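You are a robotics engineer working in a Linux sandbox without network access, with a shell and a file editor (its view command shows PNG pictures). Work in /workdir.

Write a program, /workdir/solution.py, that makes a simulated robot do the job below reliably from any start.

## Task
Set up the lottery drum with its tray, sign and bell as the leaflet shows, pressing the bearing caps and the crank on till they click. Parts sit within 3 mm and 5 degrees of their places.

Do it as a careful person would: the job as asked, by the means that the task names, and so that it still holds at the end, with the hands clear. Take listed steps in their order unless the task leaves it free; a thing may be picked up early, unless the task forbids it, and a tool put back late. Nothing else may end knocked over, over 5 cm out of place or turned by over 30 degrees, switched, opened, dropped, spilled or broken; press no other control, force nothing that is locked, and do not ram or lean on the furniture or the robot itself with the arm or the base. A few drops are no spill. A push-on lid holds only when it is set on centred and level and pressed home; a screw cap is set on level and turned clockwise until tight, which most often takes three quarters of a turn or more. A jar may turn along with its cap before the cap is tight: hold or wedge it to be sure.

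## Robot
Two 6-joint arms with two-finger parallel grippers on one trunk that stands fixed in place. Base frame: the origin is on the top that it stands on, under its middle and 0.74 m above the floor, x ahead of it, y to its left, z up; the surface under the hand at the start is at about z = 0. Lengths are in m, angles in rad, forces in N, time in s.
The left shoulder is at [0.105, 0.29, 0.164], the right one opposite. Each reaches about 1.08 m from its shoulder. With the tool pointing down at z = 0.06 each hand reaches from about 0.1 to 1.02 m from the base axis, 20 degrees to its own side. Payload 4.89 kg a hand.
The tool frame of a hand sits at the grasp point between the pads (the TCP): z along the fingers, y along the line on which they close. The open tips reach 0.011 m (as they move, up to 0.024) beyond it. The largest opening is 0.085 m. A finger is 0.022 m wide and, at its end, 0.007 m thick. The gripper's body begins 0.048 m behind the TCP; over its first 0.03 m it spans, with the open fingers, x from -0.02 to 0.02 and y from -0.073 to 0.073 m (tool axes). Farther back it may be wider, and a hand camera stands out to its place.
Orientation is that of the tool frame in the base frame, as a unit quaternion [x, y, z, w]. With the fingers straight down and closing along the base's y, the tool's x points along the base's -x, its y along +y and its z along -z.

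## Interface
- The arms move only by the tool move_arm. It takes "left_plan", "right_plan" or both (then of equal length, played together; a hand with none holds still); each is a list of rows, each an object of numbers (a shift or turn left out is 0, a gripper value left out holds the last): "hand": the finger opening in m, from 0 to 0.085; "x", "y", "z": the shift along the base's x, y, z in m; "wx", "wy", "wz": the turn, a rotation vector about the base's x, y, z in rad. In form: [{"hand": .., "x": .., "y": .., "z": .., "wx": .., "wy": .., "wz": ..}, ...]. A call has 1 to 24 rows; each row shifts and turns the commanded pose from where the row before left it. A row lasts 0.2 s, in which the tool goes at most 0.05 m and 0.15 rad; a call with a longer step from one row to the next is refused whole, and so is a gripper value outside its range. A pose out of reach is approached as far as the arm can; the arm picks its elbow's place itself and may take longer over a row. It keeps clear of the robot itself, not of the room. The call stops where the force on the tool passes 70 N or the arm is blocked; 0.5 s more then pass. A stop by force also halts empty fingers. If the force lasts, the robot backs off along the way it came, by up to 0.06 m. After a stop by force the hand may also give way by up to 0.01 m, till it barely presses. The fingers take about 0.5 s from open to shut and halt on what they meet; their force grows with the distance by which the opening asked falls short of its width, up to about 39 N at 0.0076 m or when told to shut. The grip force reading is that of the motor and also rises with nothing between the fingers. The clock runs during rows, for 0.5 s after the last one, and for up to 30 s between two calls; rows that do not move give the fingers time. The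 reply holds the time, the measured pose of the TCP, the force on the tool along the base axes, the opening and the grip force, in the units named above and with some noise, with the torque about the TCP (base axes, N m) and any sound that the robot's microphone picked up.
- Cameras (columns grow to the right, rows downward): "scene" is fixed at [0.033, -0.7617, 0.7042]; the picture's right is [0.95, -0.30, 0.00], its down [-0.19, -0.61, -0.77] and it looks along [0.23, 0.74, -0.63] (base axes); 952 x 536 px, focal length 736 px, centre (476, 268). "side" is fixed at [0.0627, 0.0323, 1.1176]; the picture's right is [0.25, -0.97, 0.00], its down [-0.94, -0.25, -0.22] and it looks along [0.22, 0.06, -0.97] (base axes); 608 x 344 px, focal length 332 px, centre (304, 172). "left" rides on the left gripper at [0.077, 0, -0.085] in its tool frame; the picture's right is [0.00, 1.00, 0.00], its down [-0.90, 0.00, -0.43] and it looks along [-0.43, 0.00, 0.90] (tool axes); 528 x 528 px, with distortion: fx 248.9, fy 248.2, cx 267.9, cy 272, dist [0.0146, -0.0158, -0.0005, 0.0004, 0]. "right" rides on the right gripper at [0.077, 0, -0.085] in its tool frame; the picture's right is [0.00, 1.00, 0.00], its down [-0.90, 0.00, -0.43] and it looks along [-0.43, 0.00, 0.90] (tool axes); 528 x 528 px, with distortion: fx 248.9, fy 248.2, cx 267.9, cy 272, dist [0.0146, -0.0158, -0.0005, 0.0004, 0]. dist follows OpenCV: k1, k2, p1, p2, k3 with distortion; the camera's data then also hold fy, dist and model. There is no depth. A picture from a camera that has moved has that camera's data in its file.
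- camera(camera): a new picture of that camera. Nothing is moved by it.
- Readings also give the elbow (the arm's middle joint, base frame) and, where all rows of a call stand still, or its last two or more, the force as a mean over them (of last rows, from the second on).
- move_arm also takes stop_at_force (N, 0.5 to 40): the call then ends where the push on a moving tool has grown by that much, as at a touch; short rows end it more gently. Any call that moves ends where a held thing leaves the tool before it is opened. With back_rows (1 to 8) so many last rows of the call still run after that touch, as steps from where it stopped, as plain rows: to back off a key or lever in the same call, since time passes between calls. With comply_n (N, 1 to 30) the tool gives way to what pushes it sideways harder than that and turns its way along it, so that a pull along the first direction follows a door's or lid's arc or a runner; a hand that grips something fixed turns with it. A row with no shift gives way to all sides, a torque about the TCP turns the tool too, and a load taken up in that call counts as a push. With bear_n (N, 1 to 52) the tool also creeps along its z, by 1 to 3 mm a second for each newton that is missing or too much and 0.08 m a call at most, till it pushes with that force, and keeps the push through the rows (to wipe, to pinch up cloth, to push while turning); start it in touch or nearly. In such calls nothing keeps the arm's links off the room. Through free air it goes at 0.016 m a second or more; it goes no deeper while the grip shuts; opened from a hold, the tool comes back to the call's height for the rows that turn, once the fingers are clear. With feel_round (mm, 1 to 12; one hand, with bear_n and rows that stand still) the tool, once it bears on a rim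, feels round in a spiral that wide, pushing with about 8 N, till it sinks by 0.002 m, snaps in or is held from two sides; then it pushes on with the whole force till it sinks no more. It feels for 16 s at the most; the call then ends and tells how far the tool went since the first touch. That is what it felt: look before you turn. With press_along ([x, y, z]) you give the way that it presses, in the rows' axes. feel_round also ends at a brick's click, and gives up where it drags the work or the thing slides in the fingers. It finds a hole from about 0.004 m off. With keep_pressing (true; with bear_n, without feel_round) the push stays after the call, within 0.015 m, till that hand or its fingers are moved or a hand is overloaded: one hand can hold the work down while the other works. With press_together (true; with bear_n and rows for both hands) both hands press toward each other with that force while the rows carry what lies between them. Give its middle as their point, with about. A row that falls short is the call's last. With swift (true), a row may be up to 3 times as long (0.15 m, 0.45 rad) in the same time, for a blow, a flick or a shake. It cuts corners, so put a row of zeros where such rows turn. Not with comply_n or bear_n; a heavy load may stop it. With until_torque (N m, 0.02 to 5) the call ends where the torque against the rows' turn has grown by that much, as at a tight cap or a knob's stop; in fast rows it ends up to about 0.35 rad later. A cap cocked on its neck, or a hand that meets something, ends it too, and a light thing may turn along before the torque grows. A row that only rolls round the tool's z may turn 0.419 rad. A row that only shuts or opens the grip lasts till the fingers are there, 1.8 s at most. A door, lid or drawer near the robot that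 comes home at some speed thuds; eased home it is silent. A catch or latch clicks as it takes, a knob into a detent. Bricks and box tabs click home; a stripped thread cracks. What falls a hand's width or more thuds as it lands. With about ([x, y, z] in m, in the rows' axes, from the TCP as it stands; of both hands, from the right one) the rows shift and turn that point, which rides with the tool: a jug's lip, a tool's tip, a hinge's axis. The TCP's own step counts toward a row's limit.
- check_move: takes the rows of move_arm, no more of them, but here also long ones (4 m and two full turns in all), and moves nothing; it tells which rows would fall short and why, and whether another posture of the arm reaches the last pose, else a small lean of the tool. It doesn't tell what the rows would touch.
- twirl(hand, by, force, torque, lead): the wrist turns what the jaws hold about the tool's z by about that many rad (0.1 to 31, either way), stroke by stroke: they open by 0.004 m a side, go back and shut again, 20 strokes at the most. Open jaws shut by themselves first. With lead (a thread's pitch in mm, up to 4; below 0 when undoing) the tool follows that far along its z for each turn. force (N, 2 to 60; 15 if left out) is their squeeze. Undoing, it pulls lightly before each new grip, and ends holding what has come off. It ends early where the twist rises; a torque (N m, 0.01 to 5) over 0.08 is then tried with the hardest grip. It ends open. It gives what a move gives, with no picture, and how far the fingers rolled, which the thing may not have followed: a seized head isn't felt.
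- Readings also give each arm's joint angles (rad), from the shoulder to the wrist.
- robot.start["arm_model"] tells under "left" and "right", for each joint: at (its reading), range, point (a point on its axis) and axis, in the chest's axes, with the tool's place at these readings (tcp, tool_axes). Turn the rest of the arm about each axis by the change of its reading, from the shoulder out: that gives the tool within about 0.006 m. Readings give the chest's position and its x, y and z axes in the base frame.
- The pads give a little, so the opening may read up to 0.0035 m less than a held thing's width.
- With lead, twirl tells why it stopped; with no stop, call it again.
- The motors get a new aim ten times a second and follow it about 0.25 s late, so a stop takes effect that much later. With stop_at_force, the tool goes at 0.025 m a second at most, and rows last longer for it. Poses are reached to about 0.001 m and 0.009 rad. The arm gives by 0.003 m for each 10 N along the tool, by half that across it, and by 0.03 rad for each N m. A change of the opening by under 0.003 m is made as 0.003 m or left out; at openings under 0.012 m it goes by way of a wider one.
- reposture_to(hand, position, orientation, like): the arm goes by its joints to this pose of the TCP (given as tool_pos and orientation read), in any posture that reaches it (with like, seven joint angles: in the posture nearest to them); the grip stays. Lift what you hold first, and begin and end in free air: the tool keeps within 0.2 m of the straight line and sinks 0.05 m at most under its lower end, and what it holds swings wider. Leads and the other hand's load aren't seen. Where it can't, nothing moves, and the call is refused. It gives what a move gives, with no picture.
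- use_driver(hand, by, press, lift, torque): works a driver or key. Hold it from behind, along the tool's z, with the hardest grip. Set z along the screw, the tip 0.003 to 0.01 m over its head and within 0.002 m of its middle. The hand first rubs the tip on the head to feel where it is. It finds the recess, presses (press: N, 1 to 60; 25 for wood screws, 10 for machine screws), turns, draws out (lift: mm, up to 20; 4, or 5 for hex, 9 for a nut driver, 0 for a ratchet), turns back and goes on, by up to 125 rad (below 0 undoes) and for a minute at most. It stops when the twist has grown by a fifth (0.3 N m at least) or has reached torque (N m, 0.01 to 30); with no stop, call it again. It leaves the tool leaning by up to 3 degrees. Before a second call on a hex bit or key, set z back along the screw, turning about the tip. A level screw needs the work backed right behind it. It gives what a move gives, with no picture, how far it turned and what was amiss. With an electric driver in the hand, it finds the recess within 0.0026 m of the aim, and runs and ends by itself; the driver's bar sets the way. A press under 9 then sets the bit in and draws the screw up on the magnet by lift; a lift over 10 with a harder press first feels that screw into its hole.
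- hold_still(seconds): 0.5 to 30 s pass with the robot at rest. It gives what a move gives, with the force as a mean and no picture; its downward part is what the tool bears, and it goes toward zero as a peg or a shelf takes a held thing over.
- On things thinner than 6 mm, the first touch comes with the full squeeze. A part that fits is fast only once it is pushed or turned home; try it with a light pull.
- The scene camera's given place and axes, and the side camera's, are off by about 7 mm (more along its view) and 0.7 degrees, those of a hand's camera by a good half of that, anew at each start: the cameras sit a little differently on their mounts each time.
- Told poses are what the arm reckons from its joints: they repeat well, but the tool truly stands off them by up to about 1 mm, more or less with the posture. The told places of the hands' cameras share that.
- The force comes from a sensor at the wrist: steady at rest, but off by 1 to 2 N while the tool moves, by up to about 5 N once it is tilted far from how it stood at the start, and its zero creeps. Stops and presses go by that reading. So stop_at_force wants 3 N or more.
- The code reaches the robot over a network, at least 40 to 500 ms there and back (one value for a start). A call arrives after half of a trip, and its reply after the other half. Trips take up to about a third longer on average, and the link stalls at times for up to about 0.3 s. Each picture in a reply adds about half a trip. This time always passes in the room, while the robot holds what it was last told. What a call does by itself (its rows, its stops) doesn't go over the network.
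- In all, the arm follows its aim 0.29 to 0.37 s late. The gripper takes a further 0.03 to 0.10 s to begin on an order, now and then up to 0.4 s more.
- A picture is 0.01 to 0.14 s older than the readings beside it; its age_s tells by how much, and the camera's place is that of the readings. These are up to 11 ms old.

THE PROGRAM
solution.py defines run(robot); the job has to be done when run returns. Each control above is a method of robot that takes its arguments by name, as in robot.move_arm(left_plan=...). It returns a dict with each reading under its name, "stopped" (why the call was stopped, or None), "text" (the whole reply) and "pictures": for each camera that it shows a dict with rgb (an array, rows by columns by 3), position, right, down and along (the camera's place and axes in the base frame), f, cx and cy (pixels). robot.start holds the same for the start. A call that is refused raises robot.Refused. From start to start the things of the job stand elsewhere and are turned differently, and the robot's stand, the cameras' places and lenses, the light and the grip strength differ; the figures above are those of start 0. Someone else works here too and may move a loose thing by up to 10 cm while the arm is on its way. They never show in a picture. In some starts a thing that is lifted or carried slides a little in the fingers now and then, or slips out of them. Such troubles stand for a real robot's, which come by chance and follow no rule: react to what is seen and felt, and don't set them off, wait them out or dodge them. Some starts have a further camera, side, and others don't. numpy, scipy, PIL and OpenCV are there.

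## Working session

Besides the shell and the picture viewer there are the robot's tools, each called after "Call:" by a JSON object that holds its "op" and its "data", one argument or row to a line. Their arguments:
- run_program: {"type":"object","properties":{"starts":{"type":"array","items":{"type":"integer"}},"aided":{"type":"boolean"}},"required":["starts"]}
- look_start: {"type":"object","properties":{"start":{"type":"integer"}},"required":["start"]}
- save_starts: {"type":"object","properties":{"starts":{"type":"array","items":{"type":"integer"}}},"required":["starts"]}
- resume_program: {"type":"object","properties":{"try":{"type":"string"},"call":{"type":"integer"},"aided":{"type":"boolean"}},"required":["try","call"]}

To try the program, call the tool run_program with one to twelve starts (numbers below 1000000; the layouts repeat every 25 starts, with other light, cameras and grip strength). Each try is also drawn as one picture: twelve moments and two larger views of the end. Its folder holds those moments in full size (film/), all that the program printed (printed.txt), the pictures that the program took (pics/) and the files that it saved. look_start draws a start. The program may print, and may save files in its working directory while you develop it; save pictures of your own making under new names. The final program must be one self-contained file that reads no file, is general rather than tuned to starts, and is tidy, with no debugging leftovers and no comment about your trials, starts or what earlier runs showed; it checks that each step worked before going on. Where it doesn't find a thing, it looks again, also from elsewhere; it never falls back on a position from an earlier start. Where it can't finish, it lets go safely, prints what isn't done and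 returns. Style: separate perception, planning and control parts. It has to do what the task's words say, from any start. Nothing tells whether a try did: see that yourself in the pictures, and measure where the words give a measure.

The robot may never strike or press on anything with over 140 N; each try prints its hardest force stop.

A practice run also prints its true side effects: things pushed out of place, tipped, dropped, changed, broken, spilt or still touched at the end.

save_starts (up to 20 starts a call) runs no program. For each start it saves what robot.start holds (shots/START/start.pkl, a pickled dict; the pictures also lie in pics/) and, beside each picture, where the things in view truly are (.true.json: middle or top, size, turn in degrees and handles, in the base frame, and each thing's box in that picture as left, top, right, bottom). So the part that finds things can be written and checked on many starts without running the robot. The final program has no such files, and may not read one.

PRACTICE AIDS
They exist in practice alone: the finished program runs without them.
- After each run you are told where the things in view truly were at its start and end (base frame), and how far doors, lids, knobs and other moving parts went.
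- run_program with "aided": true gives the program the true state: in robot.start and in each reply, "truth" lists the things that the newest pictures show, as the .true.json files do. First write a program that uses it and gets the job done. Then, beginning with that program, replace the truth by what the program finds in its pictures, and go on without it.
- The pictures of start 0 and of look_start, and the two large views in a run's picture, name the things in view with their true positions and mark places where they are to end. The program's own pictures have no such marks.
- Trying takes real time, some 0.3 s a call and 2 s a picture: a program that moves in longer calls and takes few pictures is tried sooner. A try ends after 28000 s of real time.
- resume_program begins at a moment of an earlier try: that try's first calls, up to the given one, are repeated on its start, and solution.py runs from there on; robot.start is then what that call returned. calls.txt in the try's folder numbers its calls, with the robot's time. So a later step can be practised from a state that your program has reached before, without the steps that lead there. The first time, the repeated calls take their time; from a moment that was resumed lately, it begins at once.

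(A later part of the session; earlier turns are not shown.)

```bash
cd /workdir; cat src/d_perception.py
```

```text
# =============================================================================
# Perception
# =============================================================================

# Ranges of redness, yellowness and log brightness, all relative to the table's top.
COLOURS = {
    "black": ((-0.07, 0.06), (-0.09, 0.06), (-9.0, -0.62)),
    "brown": ((0.09, 0.30), (0.02, 0.22), (-2.1, -0.4)),
    "wood": ((0.035, 0.19), (0.09, 0.33), (-1.5, 0.2)),
    "gold": ((0.03, 0.22), (0.20, 0.50), (-1.6, 0.2)),
    "red": ((0.21, 1.00), (-0.10, 0.13), (-2.0, 0.0)),
    "rack": ((0.01, 0.11), (0.02, 0.14), (-2.1, -0.7)),
    "card": ((0.025, 0.30), (0.02, 0.30), (-1.3, 0.1)),
    "handle": ((0.05, 0.28), (0.00, 0.18), (-2.6, -0.8)),
}
SOFTNESS = (0.012, 0.012, 0.12)


def _tones(light):
    """Redness, yellowness and log brightness of each pixel, taking the bright grey in the picture as white."""
    samples = light[::4, ::4].reshape(-1, 3) + 1e-4
    logs = np.log(samples)
    casts, cast = logs[:, ::2] - logs[:, 1:2], np.zeros(2)
    bright = logs[:, 1] > np.percentile(logs[:, 1], 55)
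    for radius in (0.6, 0.4, 0.2, 0.15):
        offset = np.linalg.norm(casts - cast, axis=1)
        grey = bright & (offset <= max(radius, np.percentile(offset[bright], 3)))
        cast = np.median(casts[grey], axis=0)
    levels = (cv2.GaussianBlur(light, (0, 0), 0.6) / np.median(samples[grey], axis=0)) ** (1 / 2.2) + 0.04
    total = levels.sum(axis=2)
    return np.dstack([(levels[..., 0] - levels[..., 1]) / total, (levels[..., 1] - levels[..., 2]) / total, np.log(total / 3)])


class View:
    """One picture of a hand's camera, with what the robot itself hides in it."""

    def __init__(self, picture, mount, bodies, balls):
        axes = Rotation.from_matrix(np.c_[picture["right"], picture["down"], picture["along"]]).as_matrix()
        self.told, self.mount = frame(axes, picture["position"]), mount
        self.focal = np.array([picture["f"], picture.get("fy", picture["f"])])
        self.middle = np.array([picture["cx"], picture["cy"]])
        self.lens = np.array(picture.get("dist", np.zeros(5)), float)
        self.light = (picture["rgb"].astype(np.float32) / 255) ** 2.2
        self.tones = _tones(self.light)
        self.size = np.array(self.light.shape[1::-1])
        self.bodies, self.balls = bodies, balls
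        self._maps, self._blocked = {}, None

    @property
    def pose(self):
        return self.told @ self.mount

    @property
    def eye(self):
        return self.pose[:3, 3]

    def project(self, points):
        """Pixels of points; those that the lens does not take in land far outside."""
        local = place(inverse(self.pose), points)
        flat = np.clip(local[..., :2] / np.maximum(local[..., 2:], 1e-4), -1.6, 1.6)
        x, y = flat[..., 0], flat[..., 1]
        k1, k2, p1, p2, _ = self.lens
        square = np.minimum(x * x + y * y, 2.4)
        bent = flat * (1 + square * (k1 + square * k2))[..., None]
        bent += np.stack([2 * p1 * x * y + p2 * (square + 2 * x * x), p1 * (square + 2 * y * y) + 2 * p2 * x * y], axis=-1)
        return bent * self.focal + self.middle

    def colour(self, name):
        """How well each pixel matches a colour, from 0 to 1."""
        if name not in self._maps:
            low, high = np.array(COLOURS[name], np.float32).T
            inside = np.minimum(self.tones - low, high - self.tones) / np.array(SOFTNESS, np.float32)
            self._maps[name] = np.clip(0.5 + 0.35 * inside.min(axis=2), 0, 1)
        return self._maps[name]

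    def read(self, image, pixels):
        column, row = np.moveaxis(np.clip(np.rint(pixels), 0, self.size - 1).astype(int), -1, 0)
        return image[row, column]

    def framed(self, pixels):
        return np.all((pixels > 4) & (pixels < self.size - 5), axis=-1)

    def behind_robot(self, points):
        """Which points have a part of the robot between them and the camera."""
        eye, sights = self.eye, points - self.eye
        hidden = np.zeros(len(points), bool)
        for shape, pose in self.bodies:
            into = inverse(pose)
            hidden |= shape.hides(place(into, points), place(into, eye))
        centres, radii = self.balls
        shares = np.clip(sights @ (centres - eye).T / (sights ** 2).sum(axis=1)[:, None], 0, 1)
        return hidden | (np.linalg.norm(eye + shares[..., None] * sights[:, None] - centres, axis=2) < radii).any(axis=1)

    def open(self, pixels):
        """Which pixels show the room, not the robot."""
        if self._blocked is None:
            grid = np.stack(np.meshgrid(*(np.arange(2, size, 6.0) for size in self.size)), axis=-1)
            rays = np.dstack([(grid - self.middle) / self.focal, np.ones(grid.shape[:2])]) @ self.pose[:3, :3].T
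            lengths = np.minimum(1.0, (self.eye[2] - 0.01) / np.maximum(-rays[..., 2:], 1e-6))
            hidden = self.behind_robot((self.eye + rays * lengths).reshape(-1, 3)).reshape(grid.shape[:2])
            blocked = cv2.resize(hidden.astype(np.uint8), tuple(self.size), interpolation=cv2.INTER_NEAREST)
            near = cv2.dilate(blocked, np.ones((29, 29), np.uint8)) & (self.colour("black") > 0.5)
            _, labels = cv2.connectedComponents(near | blocked)
            self._blocked = cv2.dilate(np.isin(labels, labels[blocked > 0]).astype(np.uint8), np.ones((7, 7), np.uint8)) > 0
        return self.framed(pixels) & ~self.read(self._blocked, pixels)


def _behind(view, points, others):
    """Which points have one of some things, given as shapes and poses, between them and the camera."""
    hidden = np.zeros(len(points), bool)
    for shape, pose in others:
        into = inverse(pose)
        hidden |= shape.hides(place(into, points), place(into, view.eye))
    return hidden


def _edges_in(view, shape, pose):
    """The shape's edge points that face the camera: their indices, pixels, outward directions, and which are outline."""
    sights = unit(place(inverse(pose), view.eye) - shape.edge_points)
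    front = [(normals * sights).sum(axis=1) > 0.0 for normals in shape.edge_faces]
    rim = front[0] != front[1]
    picked = np.flatnonzero(rim | (front[0] & ~shape.edge_rounded))
    local = shape.edge_points[picked]
    outward = shape.edge_faces[0][picked] + shape.edge_faces[1][picked]
    pixels, along, out = view.project(place(pose, local + MM * np.array([0 * local, shape.edge_ways[picked], outward])))
    across = unit(along - pixels)[:, ::-1] * (1, -1)
    across *= np.where((across * (out - pixels)).sum(axis=1) < 0, -1, 1)[:, None]
    return picked, pixels, across, rim[picked]


class Edges:
    """The edge points of a shape that a view shows, each with the steps in brightness found across it."""

    def __init__(self, view, shape, pose, others, reach, held=False):
        picked, pixels, across, rim = _edges_in(view, shape, pose)
        points = place(pose, shape.edge_points[picked])
        seen = view.framed(pixels) & ~shape.hides(shape.edge_points[picked], place(inverse(pose), view.eye))
        picked, pixels, across, rim, points = (a[seen] for a in (picked, pixels, across, rim, points))
        side = (across @ view.pose[:3, :2].T) * np.linalg.norm(points - view.eye, axis=1)[:, None] * 2.5 / view.focal[0]
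        beside = np.vstack([points - side, points + side])
        hidden = _behind(view, beside, others) | (view.behind_robot(beside) if held else ~view.open(view.project(beside)))
        seen = ~hidden.reshape(2, -1).any(axis=0)
        picked, pixels, across, rim = (a[seen] for a in (picked, pixels, across, rim))

        offsets = pixels[None] - pixels[:, None]
        apart = np.abs(np.einsum("ijk,ik->ij", offsets, across))
        aside = np.abs(np.einsum("ijk,ik->ij", offsets, across[:, ::-1] * (1, -1)))
        crowded = (apart > 0.7) & (apart < 3.0) & (aside < 4) & (np.abs(across @ across.T) > 0.93)
        kept = rim | ~(crowded & rim).any(axis=1)
        self.view, self.local, self.groups = view, shape.edge_points[picked[kept]], shape.edge_colours[picked[kept]]
        self.pixels, self.across, self.rim = pixels[kept], across[kept], rim[kept]
        self.weights = np.where(self.rim, 1.0, 0.6) * np.where((crowded & kept).any(axis=1)[kept], 0.3, 1.0)
        self.steps, self.strengths = self._scan(reach) if kept.any() else np.zeros((2, 0, 3))

    def _scan(self, reach):
        """The three strongest steps across each edge point: how far out they lie and how strong they are."""
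        places = np.arange(-reach - 1.5, reach + 1.6, 0.5)
        lines = self.pixels[:, None] + places[:, None] * self.across[:, None]
        profile = 0
        for aside in (-1.5, -0.5, 0.5, 1.5):
            spots = (lines + aside * (self.across[:, ::-1] * (1, -1))[:, None]).astype(np.float32)
            profile = profile + cv2.remap(self.view.light, spots[..., 0], spots[..., 1], cv2.INTER_CUBIC) / 4
        slope = np.linalg.norm(profile[:, 4:] - profile[:, :-4], axis=2)
        level = np.linalg.norm(profile[:, 4:] + profile[:, :-4], axis=2)[:, 1:-1] + 0.03
        before, here, after = slope[:, :-2], slope[:, 1:-1], slope[:, 2:]
        strength = np.where((here > before) & (here >= after), here / level, 0.0)
        spot = places[3:-3] + 0.25 * (before - after) / np.minimum(before - 2 * here + after, -1e-9)
        best = np.argsort(-strength, axis=1)[:, :3]
        return np.take_along_axis(spot, best, axis=1), np.take_along_axis(strength, best, axis=1)

    def match(self, pose, spread):
        """For the shape at a pose: how far each point is from its likeliest step, and how well that fits."""
        moved = ((self.view.project(place(pose, self.local)) - self.pixels) * self.across).sum(axis=1)
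        misses = self.steps - moved[:, None]
        fits = np.clip((self.strengths - 0.03) / 0.17, 0, 1) / (1 + (misses / spread) ** 2) ** 2
        best, rows = fits.argmax(axis=1), np.arange(len(fits))
        return misses[rows, best], fits[rows, best]

    def slopes(self, pose, axes):
        """How each point moves across its edge with a shift and turn in some axes."""
        points = place(pose, self.local)
        here = self.view.project(points)
        gradient = np.stack([((self.view.project(points + 1e-5 * way) - here) * self.across).sum(axis=1) / 1e-5
                             for way in axes[:3, :3].T], axis=1)
        return np.c_[gradient, np.cross(place(inverse(axes), points), gradient)]


LYING = np.array([15 * MM, 15 * MM, 0.5 * MM, 0.1 * DEG, 0.1 * DEG, 12 * DEG])
MOUNT_SPREAD = np.array([4 * MM] * 3 + [0.5 * DEG] * 3)


def fit(shape, pose, views, others=(), spread=LYING, axes=None, reaches=(7, 4, 2.5), held=False, calibrate=False):
    """Moves a shape's pose, within the spread of a shift and turn in some axes, until its edges lie on the pictures'.

    With calibrate, the mount of the views' camera is corrected as well.
    """
    axes = shift(*place(pose, shape.centre)) if axes is None else axes
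    count = 12 if calibrate else 6
    prior = np.diag(1 / np.r_[spread, MOUNT_SPREAD][:count] ** 2)
    state, start = np.zeros(count), pose
    for reach in reaches:
        sets = [edges for view in views for edges in [Edges(view, shape, pose, others, reach, held)] if len(edges.local) > 3]
        for width in np.array([0.6, 0.45, 0.35, 0.3]) * reach:
            matrix, vector = prior.copy(), -prior @ state
            for edges in sets:
                misses, fits = edges.match(pose, width)
                slopes = edges.slopes(pose, axes)
                if calibrate:
                    slopes = np.c_[slopes, -edges.slopes(pose, edges.view.pose)]
                weights = fits * edges.weights * min(1.0, 60 / len(fits)) / (0.5 * width) ** 2
                matrix += slopes.T @ (slopes * weights[:, None])
                vector += slopes.T @ (misses * weights)
            step = np.linalg.solve(matrix, vector)
            state += step
            pose = axes @ twist(state[:6]) @ inverse(axes) @ start
            if calibrate:
                views[0].mount[:] = views[0].mount @ twist(step[6:])
    return pose


def _mean_of_groups(values, groups):
    """A mean in which each group of points counts about the same, and how much there was to go by."""
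    parts = [(values[groups == name].mean(), min((groups == name).sum() / 12, 1.0)) for name in set(groups)]
    weight = sum(share for _, share in parts)
    return sum(value * share for value, share in parts) / max(weight, 1e-9), weight


def likeness(shape, pose, views, others=(), held=False):
    """How well pictures show a shape at a pose, from 0 to 1, and the largest share of it that one of them takes in."""
    scores, weights, largest = [], [], 0.0
    for view in views:
        eye = place(inverse(pose), view.eye)
        facing = (shape.skin_normals * unit(eye - shape.skin)).sum(axis=1) > 0.25
        facing &= np.isin(shape.skin_colours, list(COLOURS))
        facing[facing] = ~shape.hides(shape.skin[facing] + 0.1 * MM * shape.skin_normals[facing], eye)
        points, names = place(pose, shape.skin[facing]), shape.skin_colours[facing]
        pixels = view.project(points)
        seen = (view.framed(pixels) & ~view.behind_robot(points)) if held else view.open(pixels)
        seen[seen] = ~_behind(view, points[seen], others)
        edges = Edges(view, shape, pose, others, 2.5, held) if seen.sum() > 4 else None
        if edges is None or len(edges.local) < 5:
            continue
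        matches = np.zeros(len(points))
        for name in set(names):
            matches[names == name] = view.read(view.colour(name), pixels[names == name])
        colour, _ = _mean_of_groups(matches[seen], names[seen])
        counted = edges.rim | (edges.groups == "")
        support, _ = _mean_of_groups(edges.match(pose, 2.0)[1][counted], edges.groups[counted])
        scores.append(np.sqrt((0.1 + 0.9 * colour) * support ** 1.5))
        weights.append(seen.mean() ** 2 / np.linalg.norm(eye - shape.centre))
        largest = max(largest, seen.mean())
    return (np.average(scores, weights=weights) if scores else 0.0), largest


def _seeds(shape, rest, views, middle, reach, floor, others, count):
    """Places near a middle where the pictures show much of a shape's colours."""
    step = max(6 * MM, shape.radius / 6)
    xs, ys = (np.arange(middle[k] - reach[k], middle[k] + reach[k], step) for k in (0, 1))
    grid = np.stack(np.meshgrid(xs, ys, indexing="ij"), axis=-1).reshape(-1, 2)
    points = np.c_[grid, floor(grid) + place(rest, shape.centre)[2]]
    size, total, weight = 0.45 * shape.radius / step, 0.0, 0.15
    for view in views:
        pixels = view.project(points)
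        found = np.max([view.read(view.colour(name), pixels) for name in set(shape.skin_colours) & set(COLOURS)], axis=0)
        seen = view.open(pixels)
        seen[seen & (found > 0.1)] = ~_behind(view, points[seen & (found > 0.1)], others)
        total, weight = total + found * seen, weight + seen
    evidence = (total / weight).reshape(len(xs), len(ys))
    evidence = cv2.GaussianBlur(evidence, (0, 0), size) - 0.7 * cv2.GaussianBlur(evidence, (0, 0), 3 * size)
    peaks = (evidence == cv2.dilate(evidence, np.ones((5, 5)))) & (evidence > 0.03)
    return grid[peaks.ravel()][np.argsort(-evidence[peaks])[:count]]


def _contrasts(shape, pose, views, shifts):
    """For a pose under each of some shifts: how much more the shape's colours lie within its outline than around it."""
    total, weight = np.zeros(len(shifts)), 0.25
    for view in views:
        facing = np.flatnonzero((shape.skin_normals * unit(place(inverse(pose), view.eye) - shape.skin)).sum(axis=1) > 0.3)
        facing = facing[::max(1, len(facing) // 150)]
        picked, pixels, across, rim = _edges_in(view, shape, pose)
        rim = np.flatnonzero(rim)[::max(1, rim.sum() // 70)]
        centre = view.project(place(pose, shape.centre) + shifts)
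        moves = (centre - view.project(place(pose, shape.centre)))[:, None]
        margin = max(2.5, 0.12 * shape.radius * view.focal[0] / np.linalg.norm(place(pose, shape.centre) - view.eye))
        means = []
        for spots, names in ((view.project(place(pose, shape.skin[facing])), shape.skin_colours[facing]),
                             (pixels[rim] + margin * across[rim], shape.edge_colours[picked[rim]])):
            spots, found, counted = spots + moves, 0.0, 1e-6
            seen = view.open(spots)
            for name in set(names) & set(COLOURS):
                own = names == name
                share = 1 / np.sqrt(own.sum())
                found = found + share * (view.read(view.colour(name), spots[:, own]) * seen[:, own]).sum(axis=1)
                counted = counted + share * seen[:, own].sum(axis=1)
            means.append((found / counted, seen.mean(axis=1) if len(names) else 0.0))
        total += (means[0][0] - 0.8 * means[1][0]) * means[0][1] ** 2
        weight += means[0][1] ** 2
    return total / weight


def _best_views(views, shape, point, count):
    """The views that take in most of a shape at a point, from nearest."""
    around = point + 0.6 * shape.radius * np.vstack([np.zeros(3), X, -X, Y, -Y])
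    worth = [view.open(view.project(around)).mean() ** 3 / np.linalg.norm(view.eye - point) for view in views]
    return [views[k] for k in np.argsort(worth)[::-1][:count] if worth[k] > 0.1]


def search(shape, rests, turns, views, middle, reach, others=(), floor=lambda points: 0 * points[..., 0], seeds=8):
    """Likely poses of a shape that rests within reach of a middle, best first, each with its likeness."""
    step = max(3 * MM, shape.radius / 9)
    shifts = step * np.array([(i, j, 0) for i in range(-4, 5) for j in range(-4, 5)])
    guesses = []
    for seed in _seeds(shape, rests[0], views, middle, reach, floor, others, seeds):
        origin = shift(*seed, floor(seed))
        near = _best_views(views, shape, place(origin @ rests[0], shape.centre), 3)
        for rest, angle in itertools.product(rests, turns) if near else []:
            pose = origin @ turn(angle * Z) @ rest
            contrasts = _contrasts(shape, pose, near, shifts)
            guesses.append((contrasts.max(), shift(*shifts[contrasts.argmax()]) @ pose))
    guesses.sort(key=lambda guess: -guess[0])
    tried, found = [], []
    for contrast, pose in guesses:
        if contrast < max(0.12, 0.4 * guesses[0][0]) or len(tried) >= seeds + 2:
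            break
        close = [old for old in tried if np.linalg.norm(place(old, shape.centre) - place(pose, shape.centre)) < shape.radius]
        if len(close) >= 4 or any(gap(old, pose)[1] < 25 * DEG for old in close):
            continue
        tried.append(pose)
        near = _best_views(views, shape, place(pose, shape.centre), 4)
        pixels = shape.radius * near[0].focal[0] / np.linalg.norm(near[0].eye - pose[:3, 3]) if near else 0
        pose = fit(shape, pose, near, others, reaches=(np.clip(0.2 * pixels, 4, 12), 4, 2.5))
        found.append((likeness(shape, pose, near, others)[0], pose))
    return sorted(found, key=lambda item: -item[0])


def left_wall(views):
    """The plane over the table's left edge, found as a long line where the top ends in a dark gap; or None."""
    best = 0.12, None
    along, out = np.arange(-0.3, 0.3, 0.015), np.arange(0.42, 1.0, 0.003)
    for angle in np.arange(-22, 22, 0.5) * DEG:
        axes = shift(0.35) @ turn(angle * Z)
        points = place(axes, along[:, None, None] * X + out[:, None] * Y)
        total, count = 0.0, 0.0
        for view in views:
            pixels = view.project(points)
            level, seen = view.read(view.tones[..., 2], pixels), view.open(pixels)
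            seen = seen[:, :-4] & seen[:, 4:]
            total = total + (np.clip(level[:, :-4] - level[:, 4:], -0.1, 0.4) * seen).sum(axis=0)
            count = count + seen.sum(axis=0)
        steps = total / np.maximum(count, len(along) / 2)
        if steps.max() > best[0]:
            best = steps.max(), np.r_[-axes[:3, 1], axes[:3, 1] @ axes[:3, 3] + out[steps.argmax() + 2]]
    return best[1]
```

```bash
cd /workdir; cat src/e_planning.py; cat tmp/collect.py
```

```text
# =============================================================================
# Planning
# =============================================================================

FAR = 0.04            # clearances are not measured beyond this
TRAVEL_MARGIN = 0.02  # kept on the way from one place to another
WORK_MARGIN = 1.2 * MM
ARM_PADDING = 0.008
JOINT_LEVERS = np.array([0.6, 0.6, 0.45, 0.3, 0.3, 0.1])


class Space:
    """What one arm has to stay clear of: table, walls, things, itself and, if its joints are given, the other arm."""

    def __init__(self, hand, walls=(), bodies=(), other_joints=None, other_opening=WIDEST, other_load=None):
        self.hand = hand
        self.planes = np.array([(0, 0, 1, 0)] + list(walls), float)
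        tools, balls = forward(OTHER[hand], np.zeros(6) if other_joints is None else other_joints)
        counted = LINK_OF_BALL <= (1 if other_joints is None else len(LINKS))
        self.other_balls, self.other_radii = balls[0, counted], BALL_RADII[counted]
        bodies = list(bodies)
        if other_joints is not None:
            bodies.append((gripper(other_opening), tools[0]))
        if other_load is not None:
            bodies.append((other_load[0], tools[0] @ other_load[1]))
        self.bodies = [(shape, inverse(pose)) for shape, pose in bodies]

    def clearance(self, joints, opening, load=None, table=True):
        """The least room around arm, gripper and load, for each row of joint angles."""
        tools, balls = forward(self.hand, joints)
        probes = gripper(opening).probes
        if load is not None:
            probes = np.vstack([probes, place(load[1], load[0].probes)])
        points = np.einsum("nij,mj->nmi", tools[:, :3, :3], probes) + tools[:, None, :3, 3]
        middle = probes.mean(axis=0)
        middles, spread = tools[:, :3, :3] @ middle + tools[:, :3, 3], np.linalg.norm(probes - middle, axis=1).max()
        moving = LINK_OF_BALL >= 3
        links, radii = balls[:, moving], BALL_RADII[moving] + ARM_PADDING

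        room = np.full(len(tools), FAR)
        for plane in self.planes[0 if table else 1:]:
            room = np.min([room, (points @ plane[:3] + plane[3]).min(axis=1),
                           (links @ plane[:3] + plane[3] - radii).min(axis=1)], axis=0)
        for shape, into in self.bodies:
            rows = np.flatnonzero(shape.within(place(into, middles), spread + FAR))
            local = place(into, points[rows])
            near = shape.within(local, FAR)
            np.minimum.at(room, rows[near.nonzero()[0]], shape.distance(local[near]))
            local = place(into, links)
            near = shape.within(local, radii.max() + FAR)
            np.minimum.at(room, near.nonzero()[0], shape.distance(local[near]) - radii[near.nonzero()[1]])

        own = np.isin(LINK_OF_BALL, (0, 1, 2, 3, 5))
        others = np.broadcast_to(self.other_balls, (len(tools),) + self.other_balls.shape)
        centres = np.concatenate([others, balls[:, own]], axis=1)
        sizes = np.r_[self.other_radii, BALL_RADII[own]] + ARM_PADDING
        rows, picks = np.nonzero(np.linalg.norm(centres - middles[:, None], axis=2) < sizes + spread + FAR)
        np.minimum.at(room, rows, np.linalg.norm(points[rows] - centres[rows, picks, None], axis=2).min(axis=1) - sizes[picks])
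        apart = np.linalg.norm(links[:, :, None] - self.other_balls, axis=3) - radii[:, None] - self.other_radii
        wrist, trunk = LINK_OF_BALL >= 6, LINK_OF_BALL <= 3
        folded = (np.linalg.norm(balls[:, wrist, None] - balls[:, None, trunk], axis=3)
                  - BALL_RADII[wrist, None] - BALL_RADII[trunk])
        return np.min([room, apart.min(axis=(1, 2)), folded.min(axis=(1, 2))], axis=0)

    def room_along(self, poses, opening, load=None):
        """The least clearance over some poses of the tool; negative where one is out of reach."""
        path = reach_all(self.hand, poses)
        return -1.0 if path is None else self.clearance(path, opening, load).min()


def between(start, end, step=0.01):
    """Evenly spaced poses on the straight way from one pose to another, both included."""
    way, spin = end[:3, 3] - start[:3, 3], rotation_between(start, end)
    count = max(1, int(np.ceil(max(np.linalg.norm(way), 0.15 * np.linalg.norm(spin)) / step - 1e-6)))
    return [shift(*way * share) @ turn(spin * share, start[:3, 3]) @ start for share in np.linspace(0, 1, count + 1)]


def reach_all(hand, poses):
    """Joint angles for a run of poses, or None unless the arm can go through them without a flip."""
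    path = [joints_for(hand, pose) for pose in poses]
    if any(joints is None for joints in path) or np.abs(np.diff(path, axis=0)).max(initial=0) > 1.0:
        return None


def _sweep(start, end):
    return np.linspace(start, end, 2 + int(np.abs(end - start) @ JOINT_LEVERS / 0.025))


def _rise(space, joints, opening, load):
    """The way straight up from a posture, as far as it is free: joint angles, heights and clearances."""
    pose, path = forward(space.hand, joints)[0][0], [joints]
    for up in np.arange(0.01, 0.46 - pose[2, 3], 0.01):
        joints = joints_for(space.hand, shift(z=up) @ pose)
        if joints is None or np.abs(joints - path[-1]).max() > 0.5:
            break
        path.append(joints)
    room = space.clearance(path, opening, load)
    free = np.logical_and.accumulate(room >= min(room[0] - 1.5 * MM, 4 * MM))
    end = 1 + np.flatnonzero(free & (room >= min(room[free].max() - MM, TRAVEL_MARGIN)))[-1]
    return np.array(path[:end]), pose[2, 3] + 0.01 * np.arange(end), room[:end]


def _detour(free_part, start, goal):
    """Grows a tree of free moves from each end until they meet.  Gives the corners of the way, or None."""
    random, trees = np.random.default_rng(0), ([[start]], [[goal]])
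    for turn_number in range(240):
        target = start + random.uniform() * (goal - start) + random.normal(size=6) * (0.4, 0.3, 0.4, 0.4, 0.3, 0.9)
        target, ends = np.clip(target, JOINT_LOW, JOINT_HIGH), []
        for tree in trees[::1 if turn_number % 2 else -1]:
            branch = min(tree, key=lambda way: np.abs(way[-1] - target) @ JOINT_LEVERS)
            reached = free_part(branch[-1], target)
            tree.append(branch + [reached])
            ends.append(reached)
            target = reached
        if np.array_equal(*ends):
            way, corners = trees[0][-1] + trees[1][-1][-2::-1], [0]
            while corners[-1] < len(way) - 1:
                corners.append(next(k for k in range(len(way) - 1, corners[-1], -1) if k == corners[-1] + 1
                                    or np.array_equal(free_part(way[corners[-1]], way[k]), way[k])))
            return [way[k] for k in corners]
    return None


def plan_route(space, start, goal, opening, load=None, lowest=0.0):
    """A free way in joint angles: up, across and down.  Gives the tool's poses and their clearances, or None."""
    rises = [_rise(space, joints, opening, load) for joints in (start, goal)]
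    lowest = max(lowest, min(heights[0] for _, heights, _ in rises))
    for extra, search in ((0, False), (0.03, False), (0.07, False), (0.12, False), (0.2, False), (0.06, True)):
        tops = [min(np.searchsorted(heights, lowest + extra - 5 * MM), len(heights) - 1) for _, heights, _ in rises]
        up, down = (path[:top + 1] for (path, _, _), top in zip(rises, tops))
        floor = min(lowest, *(heights[top] for (_, heights, _), top in zip(rises, tops))) - 0.025
        margin = TRAVEL_MARGIN
        if search:
            margin = min(0.6 * margin, *(room[top] - 1.5 * MM for (_, _, room), top in zip(rises, tops)))

        def free_part(a, b):
            sweep = _sweep(a, b)
            free = (space.clearance(sweep, opening, load) >= margin) & (forward(space.hand, sweep)[0][:, 2, 3] >= floor)
            return b if free.all() else sweep[max(np.argmin(free) - 2, 0)]

        corners = [up[-1], down[-1]]
        if free_part(*corners) is not corners[1]:
            corners = _detour(free_part, *corners) if search else None
        if corners is not None:
            path = np.vstack([up[:-1]] + [_sweep(a, b)[:-1] for a, b in zip(corners, corners[1:])] + [down[::-1]])
            return forward(space.hand, path)[0], space.clearance(path, opening, load)
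    return None


def parks(space):
    """Free joint angles, high over the table, where an arm can wait."""
    options = np.array([(pan, lift, bend, lift + bend, np.pi / 2, 0.0)
                        for lift, bend in ((-0.25, 1.4), (0.0, 1.05)) for pan in (-0.85, -0.45, 0.0, 0.45, 0.95)])
    return options[space.clearance(options, WIDEST) > TRAVEL_MARGIN]


def plan_park(hand, options, work, opening):
    """Of the other arm's options, the first that leaves this hand's work most room; and that room."""
    best = None, -1.0
    for option in options:
        room = Space(hand, other_joints=option).clearance(work, opening, table=False).min()
        if room > best[1] + 3 * MM:
            best = option, room
        if room >= FAR:
            break
    return best


def camera_on(point, distance, bearing, slant, low_in_picture=0.0):
    """The tool's pose whose camera sees a point from a distance, along a bearing and slanted from upright."""
    seen_at = np.arctan2(-CAMERA[0, 2], CAMERA[2, 2]) + low_in_picture
    tool = turn(bearing * Z) @ turn((seen_at - slant) * Y) @ DOWN
    eye = point - distance * (turn(bearing * Z) @ turn(-slant * Y))[:3, :3] @ -Z
    return shift(*eye - place(tool, CAMERA[:3, 3])) @ tool


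def best_pose(space, poses, costs, now, opening, load=None):
    """Of some poses of the tool, the free one that costs least, counting the way there."""
    options = [(joints, pose, cost) for pose, cost in zip(poses, costs)
               for joints in [joints_for(space.hand, pose)] if joints is not None]
    if not options:
        return None
    joints = np.array([option[0] for option in options])
    room = space.clearance(joints, opening, load)
    total = np.array([option[2] for option in options]) + 0.15 * np.abs(joints - now).max(axis=1) + 2 * (1 - room / FAR)
    total[room < 0.6 * TRAVEL_MARGIN] = np.inf
    best = np.argmin(total)
    return (options[best][1], total[best]) if np.isfinite(total[best]) else None


Grasp = namedtuple("Grasp", "tool width cost")
Carry = namedtuple("Carry", "hand grasp opening target cost")
STEEPEST = 56 * DEG
RELEASE_GAP = 0.011


def grasps_of(grips):
    """All the tool's poses in a part's own frame that its grips allow."""
    grasps = []
    for grip in grips:
        first = Z if abs(grip.axis[2]) < 0.5 else X
        for roll, closing in itertools.product(np.arange(24) * 15 * DEG, (grip.axis, -grip.axis)):
            along = turn(roll * grip.axis)[:3, :3] @ first
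            for rank, depth in enumerate(grip.depths):
                origin = np.array(grip.point) * MM + (depth * MM - fingertip(grip.width * MM)) * along
                tool = frame(np.c_[np.cross(closing, along), closing, along], origin)
                grasps.append(Grasp(tool, grip.width * MM, grip.cost + 0.25 * rank))
    return grasps


def backed_off(tool, distance):
    return tool @ shift(z=-distance)


def strain(joints):
    """A cost that grows as joints come near their limits."""
    spare = np.minimum(joints - JOINT_LOW, JOINT_HIGH - joints)
    return np.maximum(1 - spare / 0.25, 0).sum()


def grasp_room(space, shape, pose, grasp, opening):
    """The clearance of a hand that comes to a part and shuts on it, or lets go of it and leaves."""
    tool = pose @ grasp.tool
    if shape.distance(place(grasp.tool, gripper(opening).probes)).min() < 2.5 * MM:
        return -1.0
    room = space.room_along([shift(z=up) @ tool for up in (0, 0.015, 0.04, 0.07, 0.1)], grasp.width)
    if room > WORK_MARGIN:
        room = min(room, space.room_along([backed_off(tool, back) for back in (0, 0.02, 0.04, 0.06)], opening))
    return room


def work_of(hand, *tools):
    """The joint angles at and over some poses of the tool, which the other arm has to leave free."""
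    poses = [shift(z=up) @ tool for tool in tools for up in (0, 0.06, 0.13, 0.2)]
    return np.array([joints for joints in (joints_for(hand, pose) for pose in poses) if joints is not None])


def plan_carry(spaces, kind, pose, targets, grasps=None):
    """The best hand, grasp and target for taking a part from its pose to one of the targets, or None."""
    grasps, options = grasps or grasps_of(kind.grips), []
    for grasp, hand in itertools.product(grasps, spaces):
        pick = pose @ grasp.tool
        start = joints_for(hand, pick) if slant(pick) < STEEPEST else None
        for target in targets if start is not None else []:
            put = target @ grasp.tool
            end = joints_for(hand, put) if slant(put) < STEEPEST else None
            if end is not None:
                cost = (grasp.cost + slant(pick) + slant(put) + 0.3 * (strain(start) + strain(end))
                        + 0.08 * np.abs(end - start).max() + 0.6 * abs(pick[1, 3] - ARM_FOOT[1] * MIRROR[hand][1]))
                options += [Carry(hand, grasp, min(grasp.width + spare, WIDEST), target, cost + extra)
                            for spare, extra in ((0.02, 0), (RELEASE_GAP, 0.3))]
    waiting = {hand: parks(space) for hand, space in spaces.items()}
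    known, best = {}, None

    def room_at(where, option, opening):
        key = (option.hand, id(where), id(option.grasp), opening)
        if key not in known:
            known[key] = grasp_room(spaces[option.hand], kind.shape, where, option.grasp, opening)
        return known[key]

    for option in sorted(options, key=lambda option: option.cost):
        if best is not None and option.cost > best.cost - 0.15:
            break
        room = room_at(option.target, option, min(option.grasp.width + RELEASE_GAP, WIDEST))
        if room > WORK_MARGIN:
            room = min(room, room_at(pose, option, option.opening))
        cost = option.cost + 1.2 * max(1 - room / (6 * MM), 0)
        if room > WORK_MARGIN and (best is None or cost < best.cost):
            work = work_of(option.hand, pose @ option.grasp.tool, option.target @ option.grasp.tool)
            room = plan_park(option.hand, waiting[OTHER[option.hand]], work, option.opening)[1]
            cost += 1.0 - room / FAR
            if room > 5 * MM and (best is None or cost < best.cost):
                best = option._replace(cost=cost)
    return best

import pickle
NAMES={'lottery drum base':'base','drum post':'post','prize sign':'sign','post rack':'rack','ball tray':'tray','bearing cap':'cap','hand bell':'bell','lottery drum':'drum','drum crank':'crank','lottery drum leaflet':'leaflet'}
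def run(robot):
    arms=Arms(robot); T={}; log=[]
    def note(r):
        for t in r.get('truth') or []:
            if isinstance(t,dict) and 'centre' in t and true_pose(t)[0] is not None: T[(t['name'],tuple(np.round(t['centre'],2)))]=t
    note(robot.start)
    def rd(): return {k:v for k,v in arms.reading.items() if k not in('pictures','truth','arm_model')}
    def snap(h,tag):
        r=robot.camera(camera=h); note(r)
        log.append(dict(tag=tag,hand=h,pic=r['pictures'][h],read=rd()))
    def things(): return [(NAMES[t['name']],)+true_pose(t) for t in T.values()]
    def space(h,other=True,skip=None):
        L=[p for n,s,p in things() if 'leaflet' in n][0]
        walls=[np.r_[-L[:3,0],L[:3,0]@L[:3,3]+0.09],np.r_[-L[:3,1],L[:3,1]@L[:3,3]+0.58]]
        o=OTHER[h]
        return Space(h,walls,[(s,p) for n,s,p in things() if skip is None or gap(skip,p)[0]>1e-4]+[(MAST,np.eye(4))],arms.joints(o) if other else None,arms.opening(o))
    def goto(h,q,lowest=0.2,w=WIDEST):
        r=plan_route(space(h),arms.joints(h),q,w,lowest=lowest)
        if r is None: print('no route',h); return False
        arms.follow(h,*r,opening=w); return True
    def make_way(h,tools):
        o=OTHER[h]; now=arms.joints(o); P=parks(space(o))
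        P=list(P[np.argsort(np.abs(P-now).max(axis=1))])
        if arms.pose(o)[2,3]>0.4: P=[now]+P
        q,room=plan_park(h,P,np.vstack([work_of(h,*tools),arms.joints(h)]),WIDEST)
        if q is not None and q is not now: goto(o,q)
    def go_best(h,poses,costs):
        b=best_pose(space(h,False),poses,costs,arms.joints(h),WIDEST)
        if b is None: print('no pose',h); return False
        make_way(h,[b[0]])
        return goto(h,joints_for(h,b[0]))
    try:
        for h in HANDS: log.append(dict(tag='start',hand=h,pic=robot.start['pictures'][h],read=rd()))
        arms.play({h:[shift(z=(0.45-arms.aim[h][2,3])*k/6)@arms.aim[h] for k in range(1,7)] for h in HANDS})
        for h in HANDS: snap(h,'risen')
        goto('right',joints_for('right',shift(0.36,-0.14,0.42)@turn(-20*DEG*Y)@DOWN)); snap('right','ahead')
        B=[p for n,s,p in things() if 'base' in n][0]
        for h in('right','left'):
            y=0.3 if h=='left' else -0.2
            P=[shift(x,y+dy,0.42)@DOWN for x in(0.26,0.3,0.34,0.38) for dy in(-0.05,0,0.05)]
            if go_best(h,P,[5*np.linalg.norm(p[:2,3]-(0.28,y)) for p in P]): snap(h,'over')
            P=[shift(B[0,3]+dx,B[1,3]+dy,0.27)@DOWN for dx in(-0.04,0,0.04,0.08) for dy in(-0.04,0,0.04)]
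            if go_best(h,P,[5*np.linalg.norm(p[:2,3]-B[:2,3]) for p in P]):
                q=arms.joints(h)
                for roll in(0,-1.9,1.9):
                    q[5]=roll
                    if goto(h,q.copy()): snap(h,'cal')
        todo=[]
        for n,s,p in things():
            if n in('base','leaflet','rack') or n=='post' and any(t[0]=='post' for t in todo): continue
            c=plan_carry({h:space(h,False,p) for h in HANDS},KINDS[n],p,[p])
            if c is None: print('no grasp',n); continue
            todo.append((n,s,p,c))
        for n,s,p,c in sorted(todo,key=lambda t:t[3].hand):
            tool=backed_off(p@c.grasp.tool,0.06); make_way(c.hand,[tool])
            if goto(c.hand,joints_for(c.hand,tool),w=c.opening): snap(c.hand,n)
    except Trouble as e: print('TROUBLE',e)
    print(arms.reading['clock'])
    pickle.dump(dict(log=log,truth=list(T.values())),open('data.pkl','wb'))
```

```bash
cd /workdir; cat tmp/pdev.py tmp/truth.py tmp/truth0.py tmp/t11.py tmp/t10.py tmp/mock.py tmp/grid.py; cat shots/0/pics/000_side.true.json | head -c 3500; ls runs shots
```

```text
exec(open('/workdir/tmp/dev.py').read())
for f in 'b_parts c_robot d_perception'.split(): exec(compile(open(f'/workdir/src/{f}.py').read(),f,'exec'))
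exec(open('/workdir/tmp/truth.py').read())
NAMES={'lottery drum base':'base','drum post':'post','prize sign':'sign','post rack':'rack','ball tray':'tray','bearing cap':'cap','hand bell':'bell','lottery drum':'drum','drum crank':'crank','lottery drum leaflet':'leaflet'}
def mkview(l,mounts):
    r=l['read']; h=l['hand']; bodies=[(MAST,SAME)]; C=[]
    for k in HANDS:
        P=frame(Rotation.from_quat(r[k+'_orientation']).as_matrix(),r[k+'_tool_pos']); bodies.append((gripper(min(max(r[k+'_width'],0),WIDEST)),P))
        C.append(forward(k,np.delete(r[k+'_joint angles'],2))[1][0])
        if k==h: tool=P
    v=View(l['pic'],mounts[h],bodies,(np.vstack(C),np.tile(BALL_RADII,2))); v.tag=l['tag']; v.hand=h; v.rgb=l['pic']['rgb']; v.tool=tool
    return v
def data(s):
    D=pickle.load(open(f'/workdir/runs/006_start{s}/data.pkl','rb')); mounts={h:np.eye(4) for h in HANDS}
    import os
    f=f'/workdir/tmp/mounts{s}.pkl'
    if os.path.exists(f) and USECAL: mounts=pickle.load(open(f,'rb'))
    return [mkview(l,mounts) for l in D['log']],[(NAMES[t['name']],)+true_pose(t) for t in D['truth']],mounts
USECAL=True
def true_pose(t):
    """pose of my model from a truth entry of a part at rest at the start"""
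    c=np.array(t['centre']); a=t['yaw']*DEG; n=t['name']; G=shift(c[0],c[1],0)
    if n=='lottery drum base': return BASE,G@turn(Z*a)
    if n=='drum post': return POST,G@turn(Z*a)@shift(0,0,.024)
    if n=='prize sign': return SIGN,G@turn(Z*a)@shift(0,0,.024)
    if n=='post rack': return RACK,G@turn(Z*(a+np.pi/2))
    if n=='ball tray': return TRAY,G@turn(Z*a)
    if n=='bearing cap': return CAP,G@turn(Z*a)
    if n=='hand bell': return BELL,G
    if n=='lottery drum': return DRUM,G@turn(Z*(a+np.pi))@shift(-.009,0,.0693)
    if n=='drum crank': return CRANK,G@turn(Z*(a+np.pi/2))@shift(-.028,.0228,.011)@turn(-X*np.pi/2)
    if n=='lottery drum leaflet': return LEAFLET,G@turn(Z*(a+np.pi/2))
    return None,None
def truths(s):
    T={}
    for f in glob.glob(f'/workdir/shots/{s}/pics/*.true.json'):
        for t in json.load(open(f))['things']: T[(t['name'],tuple(t['centre']))]=t
    return [(t['name'],)+true_pose(t) for t in T.values() if true_pose(t)[0] is not None]
def true_pose(t):
    """pose of my model from a truth entry of a part at rest at the start"""
    c=np.array(t['centre']); a=t['yaw']*DEG; n=t['name']; G=shift(c[0],c[1],0)
    if n=='lottery drum base': return BASE,G@turn(Z*a)
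    if n=='drum post': return POST,G@turn(Z*a)@shift(0,0,.024)
    if n=='prize sign': return SIGN,G@turn(Z*a)@shift(0,0,.024)
    if n=='post rack': return RACK,G@turn(Z*(a+np.pi/2))
    if n=='ball tray': return TRAY,G@turn(Z*a)
    if n=='bearing cap': return CAP,G@turn(Z*a)
    if n=='hand bell': return BELL,G
    if n=='lottery drum': return DRUM,G@turn(Z*(a+np.pi))@shift(-.009,0,.0693)
    if n=='drum crank': return CRANK,G@turn(Z*(a+np.pi/2))@shift(-.028,.0228,.011)@turn(-X*np.pi/2)
    if n=='lottery drum leaflet': return LEAFLET,G@turn(Z*(a+np.pi/2))
    return None,None
exec(open('/workdir/tmp/pdev.py').read()); USECAL=False
def err(P,T,k):
    if k=='bell': return np.r_[(P[:2,3]-T[:2,3])*1000,0]
    E=[inverse(T@t)@P for t in KINDS[k].twins]; D=min(E,key=lambda D:gap(D,SAME)[1]); return np.r_[np.linalg.norm(D[:3,3])*1000,gap(D,SAME)[1]/DEG]
for s in map(int,sys.argv[1:]):
    V,T,M=data(s); first=[v for v in V if v.tag in('start','risen','ahead')]
    t=time.time(); w=left_wall([v for v in first if v.hand=='left']); L=[t[2] for t in T if t[0]=='leaflet'][0]
    print(s,'wall',round(w@np.r_[L[:3,3],1]*1000),round((np.arctan2(w[0],-w[1])-heading(L))/DEG,1),round(time.time()-t,1))
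    others=[]
    for k,shape,turns in(('leaflet',LEAFLET,np.arange(-20,21,5)*DEG),('base',BASE,np.arange(0,360,15)*DEG)):
        t=time.time(); vs=first if k=='leaflet' else [v for v in V if v.tag in('start','risen','ahead','over')]
        F=search(shape,[SAME],turns,vs,(0.6,0.05) if k=='leaflet' else (0.3,0.05),(0.15,0.35) if k=='leaflet' else (0.25,0.5),others)
        print('   ',k,[(round(float(f[0]),2),*map(float,np.round(err(f[1],[t[2] for t in T if t[0]==k][0],k),1))) for f in F[:4]],round(time.time()-t,1))
        others.append((shape,[t[2] for t in T if t[0]==k][0]))
exec(open('/workdir/tmp/pdev.py').read()); USECAL=False
def err(P,T): D=inverse(T)@P; return np.r_[D[:3,3]*1000,Rotation.from_matrix(D[:3,:3]).as_rotvec()/DEG]
for s in range(25,37):
    V,T,M=data(s); B=[t[2] for t in T if t[0]=='base'][0]; others=[(t[1],t[2]) for t in T if t[0]!='base']; out=[]
    for h in HANDS:
        vs=[v for v in V if v.hand==h and v.tag=='cal']
        if not vs: continue
        t=time.time(); P=fit(BASE,B,vs,others,reaches=(10,6,3,2.5),calibrate=True); t=time.time()-t
        print(s,h,'mount',err(M[h],SAME),'base',err(P,B),np.round(likeness(BASE,P,vs,others),2),'single',[float(np.round(gap(fit(BASE,P,[v],others,reaches=(3,2.5)),P)[0]*1000,1)) for v in V if v.hand==h and likeness(BASE,P,[v],others)[1]>0.6],round(t,1))
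    pickle.dump(M,open(f'tmp/mounts{s}.pkl','wb'))
import pickle,glob,json,time,sys
class Mock:
    class Refused(Exception): pass
    def __init__(s,n):
        s.start=pickle.load(open(f'/workdir/shots/{n}/start.pkl','rb'))
        T={}
        for f in glob.glob(f'/workdir/shots/{n}/pics/*.true.json'):
            for t in json.load(open(f))['things']: T[(t['name'],tuple(t['centre']))]=t
        s.start['truth']=list(T.values()); s.r=dict(s.start); s.calls=0
        s.P={h:frame(Rotation.from_quat(s.r[h+'_orientation']).as_matrix(),s.r[h+'_tool_pos']) for h in HANDS}
    def move_arm(s,left_plan=None,right_plan=None,**kw):
        s.r=dict(s.r); s.calls+=1
        for h,rows in(('left',left_plan),('right',right_plan)):
            if not rows: continue
            assert 1<=len(rows)<=24
            for r in rows:
                d=np.array([r.get(k,0) for k in('x','y','z')]); w=np.array([r.get(k,0) for k in('wx','wy','wz')])
                assert np.linalg.norm(d)<=0.05 and np.linalg.norm(w)<=0.15
                s.P[h]=shift(*d)@turn(w,s.P[h][:3,3])@s.P[h]
                if 'hand' in r: s.r[h+'_width']=r['hand']
            q=joints_for(h,s.P[h])
            if q is None: print('MOCK: out of reach',h)
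            else: s.r[h+'_joint angles']=list(np.insert(q,2,0))
            s.r[h+'_tool_pos']=list(s.P[h][:3,3]); s.r[h+'_orientation']=list(Rotation.from_matrix(s.P[h][:3,:3]).as_quat())
        s.r['clock']+=0.9+0.2*len(left_plan or right_plan)
        return s.r
    def camera(s,camera): return dict(pictures={camera:s.start['pictures'][camera]},truth=s.start['truth'])
import sys
from PIL import Image
out=sys.argv[1]; cols=int(sys.argv[2]); sc=float(sys.argv[3]); fs=sys.argv[4:]
ims=[Image.open(f).convert('RGB') for f in fs]
ims=[i.rotate(180) if i.size==(528,528) else i for i in ims]
ims=[i.resize((int(i.width*sc),int(i.height*sc)),Image.LANCZOS) for i in ims]
w=max(i.width for i in ims);h=max(i.height for i in ims)
W=Image.new('RGB',(w*cols,h*((len(ims)+cols-1)//cols)))
for k,i in enumerate(ims): W.paste(i,((k%cols)*w,(k//cols)*h))
W.save(out)
{"time_s": 0.0, "things": [{"name": "lottery drum base", "centre": [0.409, 0.011, 0.016], "size": [0.25, 0.22, 0.031], "yaw": -82.0, "tilt": 0, "foot_top_z": [0.0, 0.031], "box": [294, 117, 373, 187]}, {"name": "drum post", "centre": [0.43, 0.295, 0.074], "size": [0.068, 0.012, 0.132], "yaw": 29.0, "tilt": 0, "foot_top_z": [0.008, 0.14], "box": [249, 107, 261, 135]}, {"name": "drum post", "centre": [0.456, 0.247, 0.074], "size": [0.068, 0.012, 0.132], "yaw": 29.0, "tilt": 0, "foot_top_z": [0.008, 0.14], "box": [266, 103, 276, 131]}, {"name": "lottery drum", "centre": [0.452, -0.213, 0.069], "size": [0.139, 0.139, 0.114], "yaw": 92.0, "tilt": 90, "foot_top_z": [0.0, 0.139], "box": [388, 126, 423, 174]}, {"name": "ball tray", "centre": [0.188, -0.053, 0.01], "size": [0.07, 0.05, 0.02], "yaw": 2.0, "tilt": 0, "foot_top_z": [0.0, 0.02], "box": [328, 207, 347, 231]}, {"name": "hand bell", "centre": [0.348, -0.351, 0.048], "size": [0.049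, 0.049, 0.096], "yaw": -112.0, "tilt": 0, "foot_top_z": [0.0, 0.096], "box": [427, 188, 447, 203]}, {"name": "prize sign", "centre": [0.403, 0.343, 0.06], "size": [0.05, 0.006, 0.1], "yaw": 29.0, "tilt": 0, "foot_top_z": [0.01, 0.11], "box": [234, 113, 244, 136]}, {"name": "bearing cap", "centre": [0.179, 0.058, 0.011], "size": [0.037, 0.019, 0.022], "yaw": -93.0, "tilt": 0, "foot_top_z": [0.0, 0.022], "box": [298, 208, 310, 217]}, {"name": "bearing cap", "centre": [0.268, 0.34, 0.011], "size": [0.037, 0.019, 0.022], "yaw": -128.0, "tilt": 0, "foot_top_z": [0.0, 0.022], "box": [225, 160, 237, 173]}, {"name": "drum crank", "centre": [0.312, -0.241, 0.011], "size": [0.068, 0.022, 0.056], "yaw": -150.0, "tilt": 90, "foot_top_z": [0.0, 0.022], "box": [389, 187, 412, 206]}, {"name": "lottery drum leaflet", "centre": [0.641, 0.052, 0.133], "size": [0.42, 0.193, 0.265], "yaw": -84.0, "tilt": 0, "foot_top_z": [0.0, 0.265], "box": [277, 22, 402, 123]}, {"name": "post rack", "centre": [0.43, 0.295, 0.012], "size": [0.16, 0.085, 0.024], "yaw": -61.0, "tilt": 0, "foot_top_z": [0.0, 0.024], "box": [232, 109, 282, 144]}]}runs:
002_start1
003_start0
004_start0
005_start0
006_start25
006_start26
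006_start27
006_start28
006_start29
006_start30
006_start31
006_start32
006_start33
006_start34
006_start35
006_start36
007_start0

shots:
0
1
10
11
2
3
4
5
6
7
8
9
```

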